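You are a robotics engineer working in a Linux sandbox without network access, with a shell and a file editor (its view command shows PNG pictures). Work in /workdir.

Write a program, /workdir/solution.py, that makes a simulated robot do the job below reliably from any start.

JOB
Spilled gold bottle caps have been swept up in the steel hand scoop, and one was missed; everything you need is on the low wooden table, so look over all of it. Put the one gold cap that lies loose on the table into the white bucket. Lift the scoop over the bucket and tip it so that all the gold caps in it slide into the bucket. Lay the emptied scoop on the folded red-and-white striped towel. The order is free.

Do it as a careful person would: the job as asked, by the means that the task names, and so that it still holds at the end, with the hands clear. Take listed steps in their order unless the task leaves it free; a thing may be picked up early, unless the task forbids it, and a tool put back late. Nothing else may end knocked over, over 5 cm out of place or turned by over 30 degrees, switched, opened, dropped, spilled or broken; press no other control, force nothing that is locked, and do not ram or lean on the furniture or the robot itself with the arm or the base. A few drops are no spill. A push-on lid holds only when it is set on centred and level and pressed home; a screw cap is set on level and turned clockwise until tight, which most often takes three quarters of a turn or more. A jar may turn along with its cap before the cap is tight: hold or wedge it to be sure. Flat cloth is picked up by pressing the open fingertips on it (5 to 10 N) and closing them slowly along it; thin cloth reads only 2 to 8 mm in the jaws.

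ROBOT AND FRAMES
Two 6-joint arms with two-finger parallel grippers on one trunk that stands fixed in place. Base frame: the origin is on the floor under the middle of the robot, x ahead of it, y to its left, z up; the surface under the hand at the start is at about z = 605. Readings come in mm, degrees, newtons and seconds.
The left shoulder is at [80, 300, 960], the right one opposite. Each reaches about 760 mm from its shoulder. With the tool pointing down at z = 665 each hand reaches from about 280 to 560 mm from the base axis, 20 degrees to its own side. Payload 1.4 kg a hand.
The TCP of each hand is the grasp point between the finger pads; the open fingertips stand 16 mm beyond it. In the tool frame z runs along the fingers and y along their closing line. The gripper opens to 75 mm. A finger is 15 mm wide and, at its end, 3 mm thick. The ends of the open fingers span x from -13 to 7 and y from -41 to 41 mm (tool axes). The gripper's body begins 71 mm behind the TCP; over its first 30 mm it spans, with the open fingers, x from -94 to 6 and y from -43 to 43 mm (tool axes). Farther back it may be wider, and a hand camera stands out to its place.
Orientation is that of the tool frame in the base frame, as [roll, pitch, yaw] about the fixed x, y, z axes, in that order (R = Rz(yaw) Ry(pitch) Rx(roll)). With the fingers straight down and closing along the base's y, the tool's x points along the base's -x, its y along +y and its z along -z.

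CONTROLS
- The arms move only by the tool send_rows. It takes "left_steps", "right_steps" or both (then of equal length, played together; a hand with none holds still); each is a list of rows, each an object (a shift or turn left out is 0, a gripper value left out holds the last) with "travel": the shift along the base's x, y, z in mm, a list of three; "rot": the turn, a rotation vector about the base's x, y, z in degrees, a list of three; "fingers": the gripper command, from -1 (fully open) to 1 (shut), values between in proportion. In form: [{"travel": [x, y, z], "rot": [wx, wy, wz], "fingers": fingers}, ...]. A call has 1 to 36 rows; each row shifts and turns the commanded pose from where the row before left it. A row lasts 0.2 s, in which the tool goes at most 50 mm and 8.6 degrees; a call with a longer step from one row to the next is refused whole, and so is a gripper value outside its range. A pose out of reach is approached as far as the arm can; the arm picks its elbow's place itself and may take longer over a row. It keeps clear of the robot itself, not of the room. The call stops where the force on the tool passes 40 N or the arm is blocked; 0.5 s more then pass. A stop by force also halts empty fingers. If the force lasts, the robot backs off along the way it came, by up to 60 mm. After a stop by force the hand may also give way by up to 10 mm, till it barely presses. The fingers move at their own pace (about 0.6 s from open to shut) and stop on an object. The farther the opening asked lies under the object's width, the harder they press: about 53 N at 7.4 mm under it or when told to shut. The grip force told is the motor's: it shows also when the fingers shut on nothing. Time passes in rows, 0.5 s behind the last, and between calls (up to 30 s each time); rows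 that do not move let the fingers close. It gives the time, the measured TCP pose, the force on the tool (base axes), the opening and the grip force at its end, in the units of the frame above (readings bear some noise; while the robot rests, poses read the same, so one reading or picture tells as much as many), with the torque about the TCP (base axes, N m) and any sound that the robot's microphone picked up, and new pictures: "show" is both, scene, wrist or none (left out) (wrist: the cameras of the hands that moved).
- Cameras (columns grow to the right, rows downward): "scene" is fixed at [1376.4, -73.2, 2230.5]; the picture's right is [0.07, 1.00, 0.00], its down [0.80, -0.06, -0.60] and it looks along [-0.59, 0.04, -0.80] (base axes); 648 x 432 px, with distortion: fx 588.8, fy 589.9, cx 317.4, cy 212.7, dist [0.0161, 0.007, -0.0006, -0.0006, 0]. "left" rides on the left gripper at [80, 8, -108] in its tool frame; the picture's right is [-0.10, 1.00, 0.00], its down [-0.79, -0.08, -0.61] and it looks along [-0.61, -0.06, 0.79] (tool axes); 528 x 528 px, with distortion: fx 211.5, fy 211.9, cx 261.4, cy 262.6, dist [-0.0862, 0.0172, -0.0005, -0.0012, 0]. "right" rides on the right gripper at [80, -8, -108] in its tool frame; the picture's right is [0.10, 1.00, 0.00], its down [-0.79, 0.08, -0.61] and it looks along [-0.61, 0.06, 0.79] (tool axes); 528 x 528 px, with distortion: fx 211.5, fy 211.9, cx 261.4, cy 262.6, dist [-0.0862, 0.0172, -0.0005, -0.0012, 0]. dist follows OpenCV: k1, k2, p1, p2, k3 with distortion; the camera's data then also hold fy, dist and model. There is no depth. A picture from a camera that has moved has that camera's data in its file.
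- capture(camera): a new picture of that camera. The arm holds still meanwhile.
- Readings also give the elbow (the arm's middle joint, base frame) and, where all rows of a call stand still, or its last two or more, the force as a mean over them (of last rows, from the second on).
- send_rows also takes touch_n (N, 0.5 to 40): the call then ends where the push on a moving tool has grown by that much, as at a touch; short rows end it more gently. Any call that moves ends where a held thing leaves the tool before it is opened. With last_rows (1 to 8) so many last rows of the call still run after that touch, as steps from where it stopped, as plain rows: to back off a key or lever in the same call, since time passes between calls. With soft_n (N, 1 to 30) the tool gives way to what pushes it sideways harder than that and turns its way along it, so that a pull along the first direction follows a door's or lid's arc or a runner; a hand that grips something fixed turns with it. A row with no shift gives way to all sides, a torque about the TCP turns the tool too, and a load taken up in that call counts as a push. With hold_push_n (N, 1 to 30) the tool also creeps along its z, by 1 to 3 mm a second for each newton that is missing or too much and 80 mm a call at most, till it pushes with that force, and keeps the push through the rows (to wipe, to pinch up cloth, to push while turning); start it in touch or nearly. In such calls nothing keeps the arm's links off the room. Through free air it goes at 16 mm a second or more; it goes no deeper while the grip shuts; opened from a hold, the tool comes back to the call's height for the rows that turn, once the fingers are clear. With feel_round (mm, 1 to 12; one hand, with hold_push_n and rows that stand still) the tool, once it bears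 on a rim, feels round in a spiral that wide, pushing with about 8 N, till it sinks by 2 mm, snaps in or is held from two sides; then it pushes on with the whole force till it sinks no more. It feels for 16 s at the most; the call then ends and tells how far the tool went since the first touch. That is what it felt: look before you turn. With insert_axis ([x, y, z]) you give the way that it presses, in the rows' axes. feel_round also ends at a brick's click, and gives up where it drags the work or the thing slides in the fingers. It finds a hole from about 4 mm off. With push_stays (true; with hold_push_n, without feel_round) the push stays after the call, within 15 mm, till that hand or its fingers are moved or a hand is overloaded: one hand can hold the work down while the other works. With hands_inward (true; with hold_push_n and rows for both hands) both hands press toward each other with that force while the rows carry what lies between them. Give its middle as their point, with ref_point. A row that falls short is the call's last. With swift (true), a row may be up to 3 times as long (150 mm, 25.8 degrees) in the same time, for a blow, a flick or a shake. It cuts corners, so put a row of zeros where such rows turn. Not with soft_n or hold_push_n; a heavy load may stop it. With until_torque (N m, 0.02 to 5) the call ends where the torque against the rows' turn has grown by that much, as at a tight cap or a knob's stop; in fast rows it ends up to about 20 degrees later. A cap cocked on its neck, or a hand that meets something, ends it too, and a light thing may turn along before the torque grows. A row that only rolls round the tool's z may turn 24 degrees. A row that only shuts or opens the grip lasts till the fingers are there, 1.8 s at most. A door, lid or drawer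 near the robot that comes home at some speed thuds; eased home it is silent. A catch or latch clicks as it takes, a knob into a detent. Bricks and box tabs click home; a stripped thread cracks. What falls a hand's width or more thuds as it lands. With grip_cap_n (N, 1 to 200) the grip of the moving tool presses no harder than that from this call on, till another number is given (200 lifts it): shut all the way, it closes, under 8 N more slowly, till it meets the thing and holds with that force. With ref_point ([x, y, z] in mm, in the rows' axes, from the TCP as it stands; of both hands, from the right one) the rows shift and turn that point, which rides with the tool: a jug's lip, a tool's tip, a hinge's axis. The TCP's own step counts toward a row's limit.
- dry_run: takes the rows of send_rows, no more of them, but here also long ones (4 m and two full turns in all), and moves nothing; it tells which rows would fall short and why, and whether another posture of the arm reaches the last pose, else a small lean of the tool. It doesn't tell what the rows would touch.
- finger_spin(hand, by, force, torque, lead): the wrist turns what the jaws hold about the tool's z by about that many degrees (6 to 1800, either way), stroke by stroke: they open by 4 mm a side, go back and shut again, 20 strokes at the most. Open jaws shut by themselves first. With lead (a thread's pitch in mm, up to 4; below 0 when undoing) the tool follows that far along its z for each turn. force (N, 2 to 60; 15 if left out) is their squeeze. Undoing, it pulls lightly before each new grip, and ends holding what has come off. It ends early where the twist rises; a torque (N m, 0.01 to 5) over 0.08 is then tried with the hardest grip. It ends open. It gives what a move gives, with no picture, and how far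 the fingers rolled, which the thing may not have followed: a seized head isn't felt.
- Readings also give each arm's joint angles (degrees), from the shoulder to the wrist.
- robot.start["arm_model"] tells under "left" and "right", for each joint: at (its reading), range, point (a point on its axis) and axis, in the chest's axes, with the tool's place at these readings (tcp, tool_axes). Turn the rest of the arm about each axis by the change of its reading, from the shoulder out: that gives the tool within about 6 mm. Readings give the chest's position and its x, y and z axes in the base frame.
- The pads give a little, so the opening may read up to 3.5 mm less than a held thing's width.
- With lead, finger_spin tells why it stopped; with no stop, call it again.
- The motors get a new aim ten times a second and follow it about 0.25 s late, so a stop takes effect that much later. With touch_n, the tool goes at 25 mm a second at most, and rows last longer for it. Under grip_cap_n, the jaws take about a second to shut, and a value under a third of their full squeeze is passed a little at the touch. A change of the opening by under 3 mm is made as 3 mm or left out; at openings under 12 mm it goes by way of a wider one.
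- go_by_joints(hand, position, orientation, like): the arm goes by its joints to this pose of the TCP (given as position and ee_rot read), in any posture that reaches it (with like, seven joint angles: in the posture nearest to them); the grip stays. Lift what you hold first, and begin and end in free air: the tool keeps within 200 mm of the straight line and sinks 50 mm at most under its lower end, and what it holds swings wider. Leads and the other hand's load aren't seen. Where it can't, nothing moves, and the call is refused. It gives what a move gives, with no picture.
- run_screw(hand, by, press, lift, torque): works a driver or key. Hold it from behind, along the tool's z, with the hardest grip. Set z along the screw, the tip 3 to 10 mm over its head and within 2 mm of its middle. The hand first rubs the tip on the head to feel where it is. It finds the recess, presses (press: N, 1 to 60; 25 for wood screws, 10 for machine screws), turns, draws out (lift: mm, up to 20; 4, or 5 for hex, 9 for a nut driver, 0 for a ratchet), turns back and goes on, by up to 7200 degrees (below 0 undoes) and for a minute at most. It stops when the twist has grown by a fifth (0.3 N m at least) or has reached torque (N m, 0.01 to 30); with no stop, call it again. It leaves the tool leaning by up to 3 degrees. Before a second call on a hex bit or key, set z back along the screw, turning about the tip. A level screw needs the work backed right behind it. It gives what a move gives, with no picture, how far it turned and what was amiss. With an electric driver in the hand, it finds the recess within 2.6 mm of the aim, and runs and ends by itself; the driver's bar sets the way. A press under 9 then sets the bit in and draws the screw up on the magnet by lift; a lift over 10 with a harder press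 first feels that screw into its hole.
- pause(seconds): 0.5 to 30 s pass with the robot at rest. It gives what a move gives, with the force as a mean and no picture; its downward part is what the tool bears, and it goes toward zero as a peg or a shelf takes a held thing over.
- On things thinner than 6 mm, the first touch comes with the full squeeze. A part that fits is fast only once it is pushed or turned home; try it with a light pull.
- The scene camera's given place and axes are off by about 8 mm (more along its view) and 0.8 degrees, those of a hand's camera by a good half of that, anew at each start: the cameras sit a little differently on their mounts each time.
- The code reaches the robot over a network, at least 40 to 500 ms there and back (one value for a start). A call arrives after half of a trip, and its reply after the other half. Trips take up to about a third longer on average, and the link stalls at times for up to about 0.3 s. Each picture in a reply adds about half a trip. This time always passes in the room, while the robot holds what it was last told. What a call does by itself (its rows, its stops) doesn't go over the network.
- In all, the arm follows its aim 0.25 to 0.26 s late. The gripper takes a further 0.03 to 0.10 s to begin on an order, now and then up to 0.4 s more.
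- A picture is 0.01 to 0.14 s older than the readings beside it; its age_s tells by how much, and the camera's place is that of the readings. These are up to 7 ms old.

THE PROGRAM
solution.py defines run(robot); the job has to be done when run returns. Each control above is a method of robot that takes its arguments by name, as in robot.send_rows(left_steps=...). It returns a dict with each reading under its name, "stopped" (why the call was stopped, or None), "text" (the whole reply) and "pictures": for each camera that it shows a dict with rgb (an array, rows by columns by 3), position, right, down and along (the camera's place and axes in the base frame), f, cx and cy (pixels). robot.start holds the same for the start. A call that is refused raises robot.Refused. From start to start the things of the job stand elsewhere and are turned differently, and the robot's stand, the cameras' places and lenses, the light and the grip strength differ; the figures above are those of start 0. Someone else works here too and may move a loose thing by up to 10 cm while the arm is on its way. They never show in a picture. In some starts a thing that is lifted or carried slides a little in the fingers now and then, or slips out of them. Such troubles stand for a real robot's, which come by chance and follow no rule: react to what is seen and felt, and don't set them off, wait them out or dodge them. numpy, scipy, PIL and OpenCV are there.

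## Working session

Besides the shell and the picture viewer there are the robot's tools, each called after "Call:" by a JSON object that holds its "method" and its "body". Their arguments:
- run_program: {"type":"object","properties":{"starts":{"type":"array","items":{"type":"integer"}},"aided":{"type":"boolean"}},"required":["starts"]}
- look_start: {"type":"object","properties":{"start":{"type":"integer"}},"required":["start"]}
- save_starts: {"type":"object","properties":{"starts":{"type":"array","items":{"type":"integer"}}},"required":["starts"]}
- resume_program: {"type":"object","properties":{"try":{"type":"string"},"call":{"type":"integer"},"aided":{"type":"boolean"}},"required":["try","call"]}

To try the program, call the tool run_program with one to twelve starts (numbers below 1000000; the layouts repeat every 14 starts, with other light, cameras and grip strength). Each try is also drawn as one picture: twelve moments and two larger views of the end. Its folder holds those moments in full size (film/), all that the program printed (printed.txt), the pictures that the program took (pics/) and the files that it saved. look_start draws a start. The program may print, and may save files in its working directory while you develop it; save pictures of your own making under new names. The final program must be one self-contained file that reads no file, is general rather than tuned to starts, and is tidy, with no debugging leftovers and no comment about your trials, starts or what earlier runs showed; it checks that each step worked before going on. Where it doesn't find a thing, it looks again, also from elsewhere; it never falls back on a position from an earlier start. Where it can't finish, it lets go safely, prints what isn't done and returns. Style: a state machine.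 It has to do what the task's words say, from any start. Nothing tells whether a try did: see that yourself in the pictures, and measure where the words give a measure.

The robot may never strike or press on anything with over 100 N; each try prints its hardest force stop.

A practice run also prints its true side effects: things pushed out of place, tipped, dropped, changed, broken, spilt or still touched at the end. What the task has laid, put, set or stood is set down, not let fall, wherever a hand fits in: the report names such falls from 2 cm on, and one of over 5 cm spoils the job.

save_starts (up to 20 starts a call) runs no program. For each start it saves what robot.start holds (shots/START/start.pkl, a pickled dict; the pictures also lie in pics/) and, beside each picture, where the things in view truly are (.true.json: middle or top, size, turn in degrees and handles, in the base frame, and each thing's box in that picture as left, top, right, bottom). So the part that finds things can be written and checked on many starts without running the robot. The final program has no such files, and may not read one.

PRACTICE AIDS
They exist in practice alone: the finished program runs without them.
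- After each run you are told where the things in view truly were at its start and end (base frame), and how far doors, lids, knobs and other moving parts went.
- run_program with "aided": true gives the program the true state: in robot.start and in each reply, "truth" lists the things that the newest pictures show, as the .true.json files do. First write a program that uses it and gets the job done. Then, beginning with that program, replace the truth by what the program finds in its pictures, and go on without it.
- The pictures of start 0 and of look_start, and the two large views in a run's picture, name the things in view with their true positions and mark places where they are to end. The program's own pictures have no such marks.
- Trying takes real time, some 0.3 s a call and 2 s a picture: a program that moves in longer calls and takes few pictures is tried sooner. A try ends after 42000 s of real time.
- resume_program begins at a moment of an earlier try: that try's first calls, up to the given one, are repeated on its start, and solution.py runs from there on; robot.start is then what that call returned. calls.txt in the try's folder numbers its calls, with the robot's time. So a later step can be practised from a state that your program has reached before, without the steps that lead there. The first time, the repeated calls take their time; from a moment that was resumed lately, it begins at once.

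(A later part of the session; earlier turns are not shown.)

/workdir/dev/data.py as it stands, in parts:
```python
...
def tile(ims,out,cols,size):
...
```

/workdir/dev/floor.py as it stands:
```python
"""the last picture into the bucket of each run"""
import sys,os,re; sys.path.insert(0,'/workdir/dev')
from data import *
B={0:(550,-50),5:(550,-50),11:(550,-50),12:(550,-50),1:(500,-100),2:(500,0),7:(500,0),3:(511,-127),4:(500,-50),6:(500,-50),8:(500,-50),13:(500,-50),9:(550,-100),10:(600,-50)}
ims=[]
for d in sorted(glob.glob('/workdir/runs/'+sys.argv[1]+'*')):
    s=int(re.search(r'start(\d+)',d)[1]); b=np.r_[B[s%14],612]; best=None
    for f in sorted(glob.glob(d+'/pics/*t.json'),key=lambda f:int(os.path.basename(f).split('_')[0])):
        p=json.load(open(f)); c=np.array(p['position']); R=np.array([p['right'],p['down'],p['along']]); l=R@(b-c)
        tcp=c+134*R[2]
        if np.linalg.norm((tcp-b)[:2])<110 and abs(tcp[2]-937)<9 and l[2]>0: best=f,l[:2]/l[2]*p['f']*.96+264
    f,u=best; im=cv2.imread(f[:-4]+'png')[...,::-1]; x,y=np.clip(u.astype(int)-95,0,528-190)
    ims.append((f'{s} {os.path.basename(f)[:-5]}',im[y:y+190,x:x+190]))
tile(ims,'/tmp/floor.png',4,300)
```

View /tmp/floor.png

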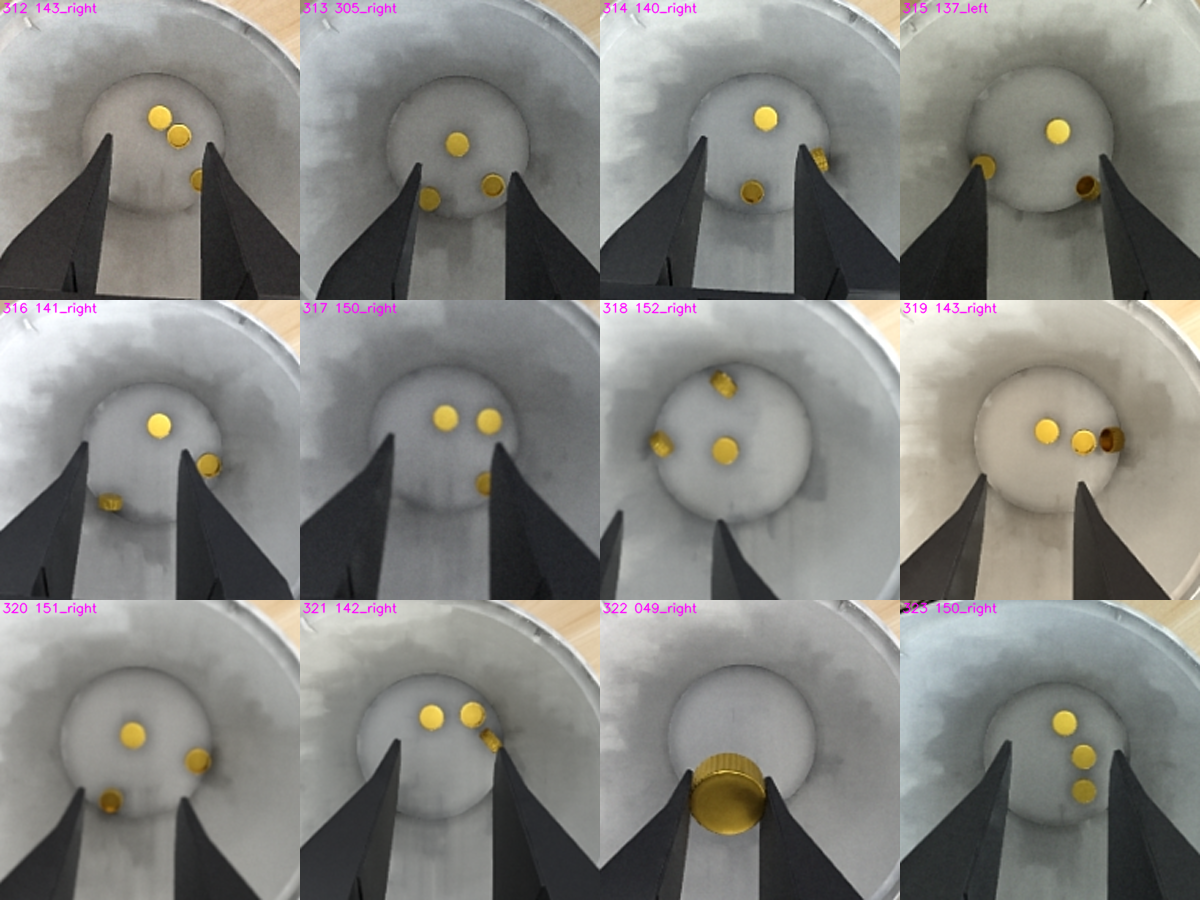

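Call:
{"method": "run_program", "body": {"starts": [326,327,328,329,330,331,332,333,334,335,336,337], "aided": false}}

```text
start 326: the program ran to its end; ended at 211 s after 118 calls; force stops 0; side effects: none; picture: runs/035_start326/film.png
truly, at the start (base frame, mm): spare screw cap middle [501.0, -229.0, 613.0], turned 133.0 degrees; bucket middle [500.0, -50.0, 737.0], turned -90.0 degrees; flour scoop middle [450.0, 260.0, 626.0], turned 0.0 degrees; spare screw cap middle [450.0, 258.0, 622.0], turned -90.0 degrees; spare screw cap middle [414.0, 259.0, 621.0], turned -90.0 degrees; folded tea towel middle [340.0, 120.0, 613.0], turned -90.0 degrees; bucket handle middle [367.0, -50.0, 843.0], turned to 93.0 degrees (shut 93.0, open -93.0)
truly, at the end (base frame, mm): bucket middle [500.0, -50.0, 737.0], turned -90.0 degrees; flour scoop middle [351.0, 121.0, 642.0], turned 43.0 degrees; spare screw cap middle [496.0, -40.0, 617.0], turned -44.0 degrees; spare screw cap middle [494.0, -92.0, 617.0], turned 13.0 degrees; folded tea towel middle [340.0, 120.0, 613.0], turned -90.0 degrees; bucket handle middle [367.0, -50.0, 843.0], turned to 93.0 degrees (shut 93.0, open -93.0)
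truly, parts that move: bucket handle turns from 93 (shut) to -93 (open) degrees: 93 at the start, 93 to 93 on the way, 93 at the end
The job is done.

start 327: the program ran to its end; ended at 237 s after 124 calls; force stops 0; side effects: none; picture: runs/035_start327/film.png
truly, at the start (base frame, mm): spare screw cap middle [437.0, -258.0, 613.0], turned 36.0 degrees; bucket middle [550.0, -50.0, 737.0], turned -90.0 degrees; flour scoop middle [500.0, 260.0, 626.0], turned 0.0 degrees; spare screw cap middle [500.0, 258.0, 622.0], turned -90.0 degrees; spare screw cap middle [464.0, 259.0, 621.0], turned -90.0 degrees; folded tea towel middle [390.0, 120.0, 613.0], turned -90.0 degrees; bucket handle middle [417.0, -50.0, 843.0], turned to 93.0 degrees (shut 93.0, open -93.0)
truly, at the end (base frame, mm): bucket middle [550.0, -50.0, 737.0], turned -90.0 degrees; flour scoop middle [400.0, 123.0, 642.0], turned 51.0 degrees; spare screw cap middle [515.0, -81.0, 625.0], turned -104.0 degrees; folded tea towel middle [390.0, 120.0, 613.0], turned -90.0 degrees; bucket handle middle [417.0, -50.0, 843.0], turned to 93.0 degrees (shut 93.0, open -93.0)
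truly, parts that move: bucket handle turns from 93 (shut) to -93 (open) degrees: 93 at the start, 93 to 93 on the way, 93 at the end
The job is done.

start 328: the simulator could not run this start; take another

start 329: the simulator could not run this start; take another

start 330: the simulator could not run this start; take another

start 331: the program ran to its end; ended at 266 s after 126 calls; force stops 0; side effects: none; picture: runs/035_start331/film.png
truly, at the start (base frame, mm): spare screw cap middle [417.0, -272.0, 613.0], turned -173.0 degrees; bucket middle [550.0, -100.0, 737.0], turned -90.0 degrees; flour scoop middle [500.0, 210.0, 626.0], turned 0.0 degrees; spare screw cap middle [500.0, 208.0, 622.0], turned -90.0 degrees; spare screw cap middle [464.0, 209.0, 621.0], turned -90.0 degrees; folded tea towel middle [390.0, 70.0, 613.0], turned -90.0 degrees; bucket handle middle [417.0, -100.0, 843.0], turned to 93.0 degrees (shut 93.0, open -93.0)
truly, at the end (base frame, mm): bucket middle [550.0, -100.0, 737.0], turned -90.0 degrees; flour scoop middle [387.0, 76.0, 643.0], turned 79.0 degrees; folded tea towel middle [390.0, 70.0, 613.0], turned -90.0 degrees; bucket handle middle [417.0, -100.0, 843.0], turned to 93.0 degrees (shut 93.0, open -93.0)
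truly, parts that move: bucket handle turns from 93 (shut) to -93 (open) degrees: 93 at the start, 93 to 93 on the way, 93 at the end
The job is done.

start 332: the simulator could not run this start; take another

start 333: the program ran to its end; ended at 211 s after 120 calls; force stops 0; side effects: none; picture: runs/035_start333/film.png
truly, at the start (base frame, mm): spare screw cap middle [363.0, -215.0, 613.0], turned -34.0 degrees; bucket middle [550.0, -50.0, 737.0], turned -90.0 degrees; flour scoop middle [500.0, 260.0, 626.0], turned 0.0 degrees; spare screw cap middle [500.0, 258.0, 622.0], turned -90.0 degrees; spare screw cap middle [464.0, 259.0, 621.0], turned -90.0 degrees; folded tea towel middle [390.0, 120.0, 613.0], turned -90.0 degrees; bucket handle middle [417.0, -50.0, 843.0], turned to 93.0 degrees (shut 93.0, open -93.0)
truly, at the end (base frame, mm): bucket middle [550.0, -50.0, 737.0], turned -90.0 degrees; flour scoop middle [400.0, 126.0, 642.0], turned 64.0 degrees; folded tea towel middle [390.0, 120.0, 613.0], turned -90.0 degrees; bucket handle middle [417.0, -50.0, 843.0], turned to 93.0 degrees (shut 93.0, open -93.0)
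truly, parts that move: bucket handle turns from 93 (shut) to -93 (open) degrees: 93 at the start, 93 to 93 on the way, 93 at the end
The job is done.

start 334: the program ran to its end; ended at 232 s after 127 calls; force stops 0; side effects: none; picture: runs/035_start334/film.png
truly, at the start (base frame, mm): spare screw cap middle [530.0, -283.0, 613.0], turned -80.0 degrees; bucket middle [550.0, -50.0, 737.0], turned -90.0 degrees; flour scoop middle [500.0, 260.0, 626.0], turned 0.0 degrees; spare screw cap middle [500.0, 258.0, 622.0], turned -90.0 degrees; spare screw cap middle [464.0, 259.0, 621.0], turned -90.0 degrees; folded tea towel middle [390.0, 120.0, 613.0], turned -90.0 degrees; bucket handle middle [417.0, -50.0, 843.0], turned to 93.0 degrees (shut 93.0, open -93.0)
truly, at the end (base frame, mm): bucket middle [550.0, -50.0, 737.0], turned -90.0 degrees; flour scoop middle [386.0, 134.0, 642.0], turned 66.0 degrees; spare screw cap middle [507.0, -119.0, 617.0], turned 162.0 degrees; spare screw cap middle [538.0, -104.0, 617.0], turned 172.0 degrees; folded tea towel middle [390.0, 120.0, 613.0], turned -90.0 degrees; bucket handle middle [417.0, -50.0, 843.0], turned to 93.0 degrees (shut 93.0, open -93.0)
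truly, parts that move: bucket handle turns from 93 (shut) to -93 (open) degrees: 93 at the start, 93 to 93 on the way, 93 at the end
The job is done.

start 335: the program ran to its end; ended at 210 s after 117 calls; force stops 0; side effects: none; picture: runs/035_start335/film.png
truly, at the start (base frame, mm): spare screw cap middle [449.0, -345.0, 613.0], turned 21.0 degrees; bucket middle [500.0, -50.0, 737.0], turned -90.0 degrees; flour scoop middle [450.0, 260.0, 626.0], turned 0.0 degrees; spare screw cap middle [450.0, 258.0, 622.0], turned -90.0 degrees; spare screw cap middle [414.0, 259.0, 621.0], turned -90.0 degrees; folded tea towel middle [340.0, 120.0, 613.0], turned -90.0 degrees; bucket handle middle [367.0, -50.0, 843.0], turned to 93.0 degrees (shut 93.0, open -93.0)
truly, at the end (base frame, mm): bucket middle [500.0, -50.0, 737.0], turned -90.0 degrees; flour scoop middle [347.0, 121.0, 642.0], turned 66.0 degrees; folded tea towel middle [340.0, 120.0, 613.0], turned -90.0 degrees; bucket handle middle [368.0, -50.0, 843.0], turned to 93.0 degrees (shut 93.0, open -93.0)
truly, parts that move: bucket handle turns from 93 (shut) to -93 (open) degrees: 93 at the start, 93 to 93 on the way, 93 at the end
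The job is done.

start 336: the program ran to its end; ended at 266 s after 127 calls; force stops 0; side effects: none; picture: runs/035_start336/film.png
truly, at the start (base frame, mm): spare screw cap middle [353.0, -267.0, 613.0], turned -49.0 degrees; bucket middle [550.0, -50.0, 737.0], turned -90.0 degrees; flour scoop middle [500.0, 260.0, 626.0], turned 0.0 degrees; spare screw cap middle [500.0, 258.0, 622.0], turned -90.0 degrees; spare screw cap middle [464.0, 259.0, 621.0], turned -90.0 degrees; folded tea towel middle [390.0, 120.0, 613.0], turned -90.0 degrees; bucket handle middle [417.0, -50.0, 843.0], turned to 93.0 degrees (shut 93.0, open -93.0)
truly, at the end (base frame, mm): bucket middle [550.0, -51.0, 737.0], turned -90.0 degrees; flour scoop middle [397.0, 127.0, 642.0], turned 68.0 degrees; folded tea towel middle [390.0, 120.0, 613.0], turned -90.0 degrees; bucket handle middle [417.0, -50.0, 843.0], turned to 93.0 degrees (shut 93.0, open -93.0)
truly, parts that move: bucket handle turns from 93 (shut) to -93 (open) degrees: 93 at the start, 93 to 93 on the way, 93 at the end
The job is done.

start 337: the simulator could not run this start; take another
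```

Call:
{"method": "run_program", "body": {"starts": [338,339,342,343,344,346,351], "aided": false}}

```text
start 338: the program ran to its end; ended at 199 s after 116 calls; force stops 0; side effects: none; picture: runs/036_start338/film.png
truly, at the start (base frame, mm): spare screw cap middle [389.0, -207.0, 613.0], turned -135.0 degrees; bucket middle [500.0, 0.0, 737.0], turned -90.0 degrees; flour scoop middle [450.0, 310.0, 626.0], turned 0.0 degrees; spare screw cap middle [450.0, 308.0, 622.0], turned -90.0 degrees; spare screw cap middle [414.0, 309.0, 621.0], turned -90.0 degrees; folded tea towel middle [340.0, 170.0, 613.0], turned -90.0 degrees; bucket handle middle [367.0, 0.0, 843.0], turned to 93.0 degrees (shut 93.0, open -93.0)
truly, at the end (base frame, mm): bucket middle [500.0, 0.0, 737.0], turned -90.0 degrees; flour scoop middle [344.0, 178.0, 643.0], turned 44.0 degrees; folded tea towel middle [340.0, 170.0, 613.0], turned -90.0 degrees; bucket handle middle [367.0, 0.0, 843.0], turned to 93.0 degrees (shut 93.0, open -93.0)
truly, parts that move: bucket handle turns from 93 (shut) to -93 (open) degrees: 93 at the start, 93 to 93 on the way, 93 at the end
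The job is done.

start 339: the program ran to its end; ended at 227 s after 114 calls; force stops 0; side effects: none; picture: runs/036_start339/film.png
truly, at the start (base frame, mm): spare screw cap middle [365.0, -329.0, 613.0], turned 62.0 degrees; bucket middle [511.0, -127.0, 737.0], turned -4.0 degrees; flour scoop middle [450.0, 260.0, 626.0], turned 0.0 degrees; spare screw cap middle [450.0, 258.0, 622.0], turned -90.0 degrees; spare screw cap middle [414.0, 259.0, 621.0], turned -90.0 degrees; folded tea towel middle [340.0, 120.0, 613.0], turned -90.0 degrees; bucket handle middle [501.0, -259.0, 843.0], turned to 93.0 degrees (shut 93.0, open -93.0)
truly, at the end (base frame, mm): bucket middle [512.0, -127.0, 737.0], turned -4.0 degrees; flour scoop middle [345.0, 121.0, 642.0], turned 44.0 degrees; folded tea towel middle [340.0, 120.0, 613.0], turned -90.0 degrees; bucket handle middle [503.0, -259.0, 843.0], turned to 93.0 degrees (shut 93.0, open -93.0)
truly, parts that move: bucket handle turns from 93 (shut) to -93 (open) degrees: 93 at the start, 93 to 93 on the way, 93 at the end
The job is done.

start 342: the program ran to its end; ended at 226 s after 136 calls; force stops 0; side effects: none; picture: runs/036_start342/film.png
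truly, at the start (base frame, mm): spare screw cap middle [348.0, -255.0, 613.0], turned 3.0 degrees; bucket middle [500.0, -50.0, 737.0], turned -90.0 degrees; flour scoop middle [450.0, 260.0, 626.0], turned 0.0 degrees; spare screw cap middle [450.0, 258.0, 622.0], turned -90.0 degrees; spare screw cap middle [414.0, 259.0, 621.0], turned -90.0 degrees; folded tea towel middle [340.0, 120.0, 613.0], turned -90.0 degrees; bucket handle middle [367.0, -50.0, 843.0], turned to 93.0 degrees (shut 93.0, open -93.0)
truly, at the end (base frame, mm): bucket middle [500.0, -50.0, 737.0], turned -90.0 degrees; flour scoop middle [341.0, 126.0, 642.0], turned 57.0 degrees; folded tea towel middle [340.0, 120.0, 613.0], turned -90.0 degrees; bucket handle middle [368.0, -50.0, 843.0], turned to 93.0 degrees (shut 93.0, open -93.0)
truly, parts that move: bucket handle turns from 93 (shut) to -93 (open) degrees: 93 at the start, 93 to 93 on the way, 93 at the end
The job is done, unless a cap was spilled and has rolled off the table.

start 343: the program ran to its end; ended at 225 s after 117 calls; force stops 0; side effects: none; picture: runs/036_start343/film.png
truly, at the start (base frame, mm): spare screw cap middle [395.0, -201.0, 613.0], turned 62.0 degrees; bucket middle [500.0, 0.0, 737.0], turned -90.0 degrees; flour scoop middle [450.0, 310.0, 626.0], turned 0.0 degrees; spare screw cap middle [450.0, 308.0, 622.0], turned -90.0 degrees; spare screw cap middle [414.0, 309.0, 621.0], turned -90.0 degrees; folded tea towel middle [340.0, 170.0, 613.0], turned -90.0 degrees; bucket handle middle [367.0, 0.0, 843.0], turned to 93.0 degrees (shut 93.0, open -93.0)
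truly, at the end (base frame, mm): bucket middle [500.0, 0.0, 737.0], turned -90.0 degrees; flour scoop middle [342.0, 183.0, 642.0], turned 48.0 degrees; spare screw cap middle [445.0, 57.0, 617.0], turned -84.0 degrees; spare screw cap middle [502.0, -81.0, 625.0], turned 22.0 degrees; folded tea towel middle [340.0, 170.0, 613.0], turned -90.0 degrees; bucket handle middle [367.0, 0.0, 843.0], turned to 93.0 degrees (shut 93.0, open -93.0)
truly, parts that move: bucket handle turns from 93 (shut) to -93 (open) degrees: 93 at the start, 93 to 93 on the way, 93 at the end
The job is done.

start 344: the program ran to its end; ended at 577 s after 326 calls; force stops 0; side effects: spare cap on the floor; picture: runs/036_start344/film.png
truly, at the start (base frame, mm): spare screw cap middle [317.0, -263.0, 613.0], turned -74.0 degrees; bucket middle [500.0, -50.0, 737.0], turned -90.0 degrees; flour scoop middle [450.0, 260.0, 626.0], turned 0.0 degrees; spare screw cap middle [450.0, 258.0, 622.0], turned -90.0 degrees; spare screw cap middle [414.0, 259.0, 621.0], turned -90.0 degrees; folded tea towel middle [340.0, 120.0, 613.0], turned -90.0 degrees; bucket handle middle [367.0, -50.0, 843.0], turned to 93.0 degrees (shut 93.0, open -93.0)
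truly, at the end (base frame, mm): bucket middle [500.0, -49.0, 737.0], turned -89.0 degrees; flour scoop middle [346.0, 121.0, 642.0], turned 60.0 degrees; spare screw cap middle [-64.0, 412.0, 8.0], turned 149.0 degrees; folded tea towel middle [340.0, 120.0, 613.0], turned -90.0 degrees; bucket handle middle [367.0, -51.0, 843.0], turned to 93.0 degrees (shut 93.0, open -93.0)
truly, parts that move: bucket handle turns from 93 (shut) to -93 (open) degrees: 93 at the start, 93 to 93 on the way, 93 at the end
POUR: stopped in row 8 (left hand): the held thing left the tool
POUR: stopped in row 6 (left hand): the held thing left the tool
POUR: stopped in row 6 (left hand): the held thing left the tool
The job is done, unless a cap was spilled and has rolled off the table.

start 346: the program ran to its end; ended at 208 s after 119 calls; force stops 0; side effects: none; picture: runs/036_start346/film.png
truly, at the start (base frame, mm): spare screw cap middle [523.0, -227.0, 613.0], turned -90.0 degrees; bucket middle [600.0, -50.0, 737.0], turned -90.0 degrees; flour scoop middle [550.0, 260.0, 626.0], turned 0.0 degrees; spare screw cap middle [550.0, 258.0, 622.0], turned -90.0 degrees; spare screw cap middle [514.0, 259.0, 621.0], turned -90.0 degrees; folded tea towel middle [440.0, 120.0, 613.0], turned -90.0 degrees; bucket handle middle [467.0, -50.0, 843.0], turned to 93.0 degrees (shut 93.0, open -93.0)
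truly, at the end (base frame, mm): bucket middle [599.0, -50.0, 737.0], turned -90.0 degrees; flour scoop middle [443.0, 129.0, 642.0], turned 62.0 degrees; spare screw cap middle [568.0, -132.0, 625.0], turned 147.0 degrees; spare screw cap middle [548.0, -42.0, 617.0], turned 33.0 degrees; folded tea towel middle [440.0, 120.0, 613.0], turned -90.0 degrees; bucket handle middle [467.0, -50.0, 843.0], turned to 93.0 degrees (shut 93.0, open -93.0)
truly, parts that move: bucket handle turns from 93 (shut) to -93 (open) degrees: 93 at the start, 93 to 93 on the way, 93 at the end
The job is done.

start 351: the program ran to its end; ended at 250 s after 122 calls; force stops 0; side effects: none; picture: runs/036_start351/film.png
truly, at the start (base frame, mm): spare screw cap middle [444.0, -321.0, 613.0], turned -10.0 degrees; bucket middle [500.0, -100.0, 737.0], turned -90.0 degrees; flour scoop middle [450.0, 210.0, 626.0], turned 0.0 degrees; spare screw cap middle [450.0, 208.0, 622.0], turned -90.0 degrees; spare screw cap middle [414.0, 209.0, 621.0], turned -90.0 degrees; folded tea towel middle [340.0, 70.0, 613.0], turned -90.0 degrees; bucket handle middle [367.0, -100.0, 843.0], turned to 93.0 degrees (shut 93.0, open -93.0)
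truly, at the end (base frame, mm): spare screw cap middle [532.0, -144.0, 617.0], turned 155.0 degrees; bucket middle [501.0, -99.0, 737.0], turned -89.0 degrees; flour scoop middle [336.0, 77.0, 643.0], turned 65.0 degrees; spare screw cap middle [462.0, -132.0, 617.0], turned 167.0 degrees; folded tea towel middle [340.0, 70.0, 613.0], turned -90.0 degrees; bucket handle middle [368.0, -101.0, 843.0], turned to 93.0 degrees (shut 93.0, open -93.0)
truly, parts that move: bucket handle turns from 93 (shut) to -93 (open) degrees: 93 at the start, 93 to 93 on the way, 93 at the end
The job is done.
```

```bash
cd /workdir && for d in runs/035_*; do echo $d last picture written $(stat -c %y $d/pics | cut -c12-19) $(ls $d/pics | tail -1); done; python dev/floor.py '03[56]' && python - <<'E'
import sys,os; sys.path.insert(0,'/workdir/dev')
from data import *
ims=[]
for s in 328,329,330,332,337:
    f=sorted(glob.glob(f'runs/035_start{s}/pics/*.png'))[-1]; ims.append((f'{s} {os.path.basename(f)}',cv2.imread(f)[...,::-1]))
tile(ims,'/tmp/a.png',5,310)
E
```

```text
runs/035_start326 last picture written 05:28:33 145_left.png
runs/035_start327 last picture written 05:28:57 152_left.png
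runs/035_start328 last picture written 05:16:44 106_left.png
runs/035_start329 last picture written 05:16:23 107_right.png
runs/035_start330 last picture written 05:16:31 109_left.png
runs/035_start331 last picture written 05:29:26 155_left.png
runs/035_start332 last picture written 05:16:34 103_left.png
runs/035_start333 last picture written 05:27:47 146_left.png
runs/035_start334 last picture written 05:28:59 154_left.png
runs/035_start335 last picture written 05:28:12 144_left.png
runs/035_start336 last picture written 05:28:57 158_left.png
runs/035_start337 last picture written 05:16:32 115_right.png
```

View /tmp/floor.png

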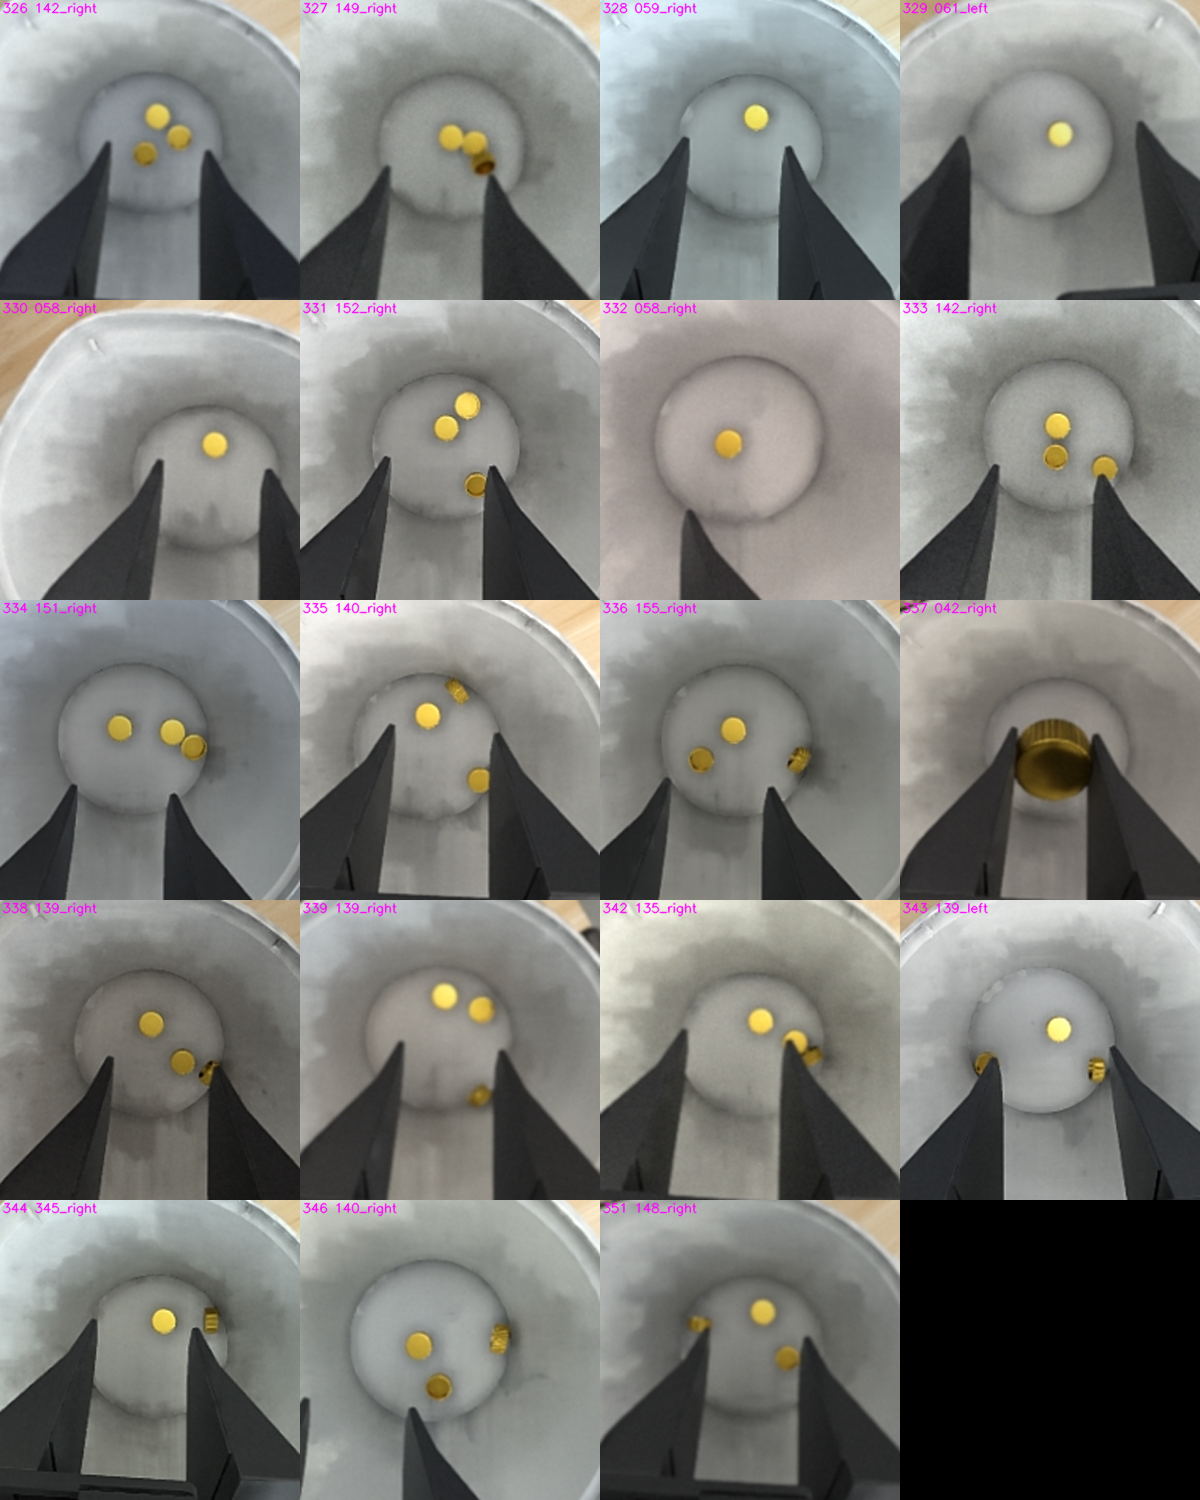

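View /tmp/a.png

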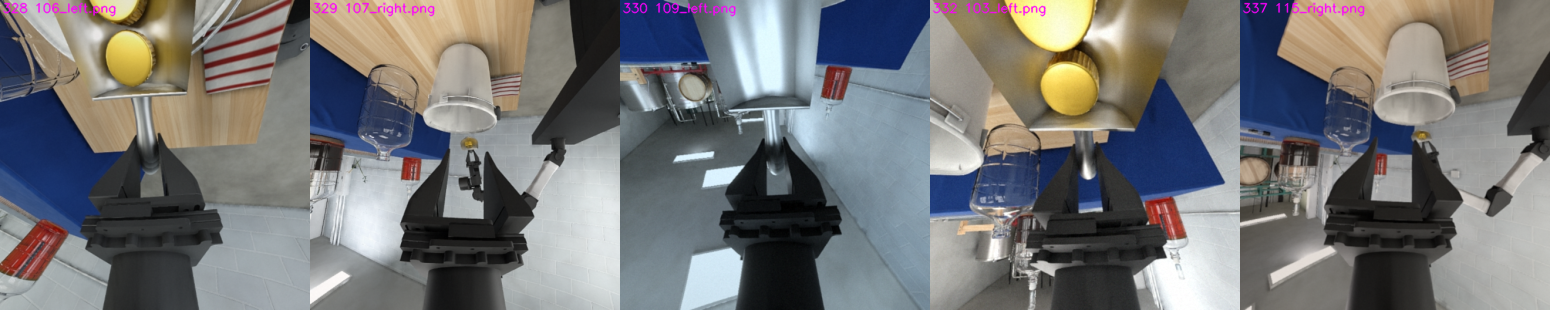

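```bash
cd /workdir && cmp solution.py runs/036_start351/solution.py && cmp solution.py runs/035_start326/solution.py && echo "same file as tested"; grep -nE "^(import|from) |pickle|truth|imread|imwrite|np\.load|[^._a-z]open\(|print\(" solution.py; grep -nE "^\s*#" solution.py | grep -v -- "-----" | cut -c1-130
```

```text
same file as tested
7:import re
8:from dataclasses import dataclass
9:from enum import Enum, auto
11:import cv2
12:import numpy as np
13:from scipy import ndimage
14:from scipy.optimize import differential_evolution
15:from scipy.spatial.transform import Rotation
895:    def open(self, gap):
966:                print(f"{state.name}: {setback}")
1213:            print("Not done: " + "; ".join(left) + ".")
1215:            print("The job is done, unless a cap was spilled and has rolled off the table.")
1217:            print("The job is done.")
32:# The scoop's frame: origin where the handle meets the back plate, x along the handle.
277:# A cap reads stronger on the gold map than brightly lit wood; a glimpse is the least of it that counts.
280:# The x and y of the cells in which pictures are laid out flat on the table.
510:# Limits of the shoulder, of the wrist's three joints, and of the reach, short of a straight elbow.
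515:# The front and the top of the robot's trunk and of its chest.
518:# Balls (x, y, z, radius) round the wrist's motors (outward, sideways, along) and round the scoop.
910:# Places to look from, for the left hand; the first is also where a hand waits.
915:# How far from an arm's base the bucket may stand for the hand to get down into it.
```

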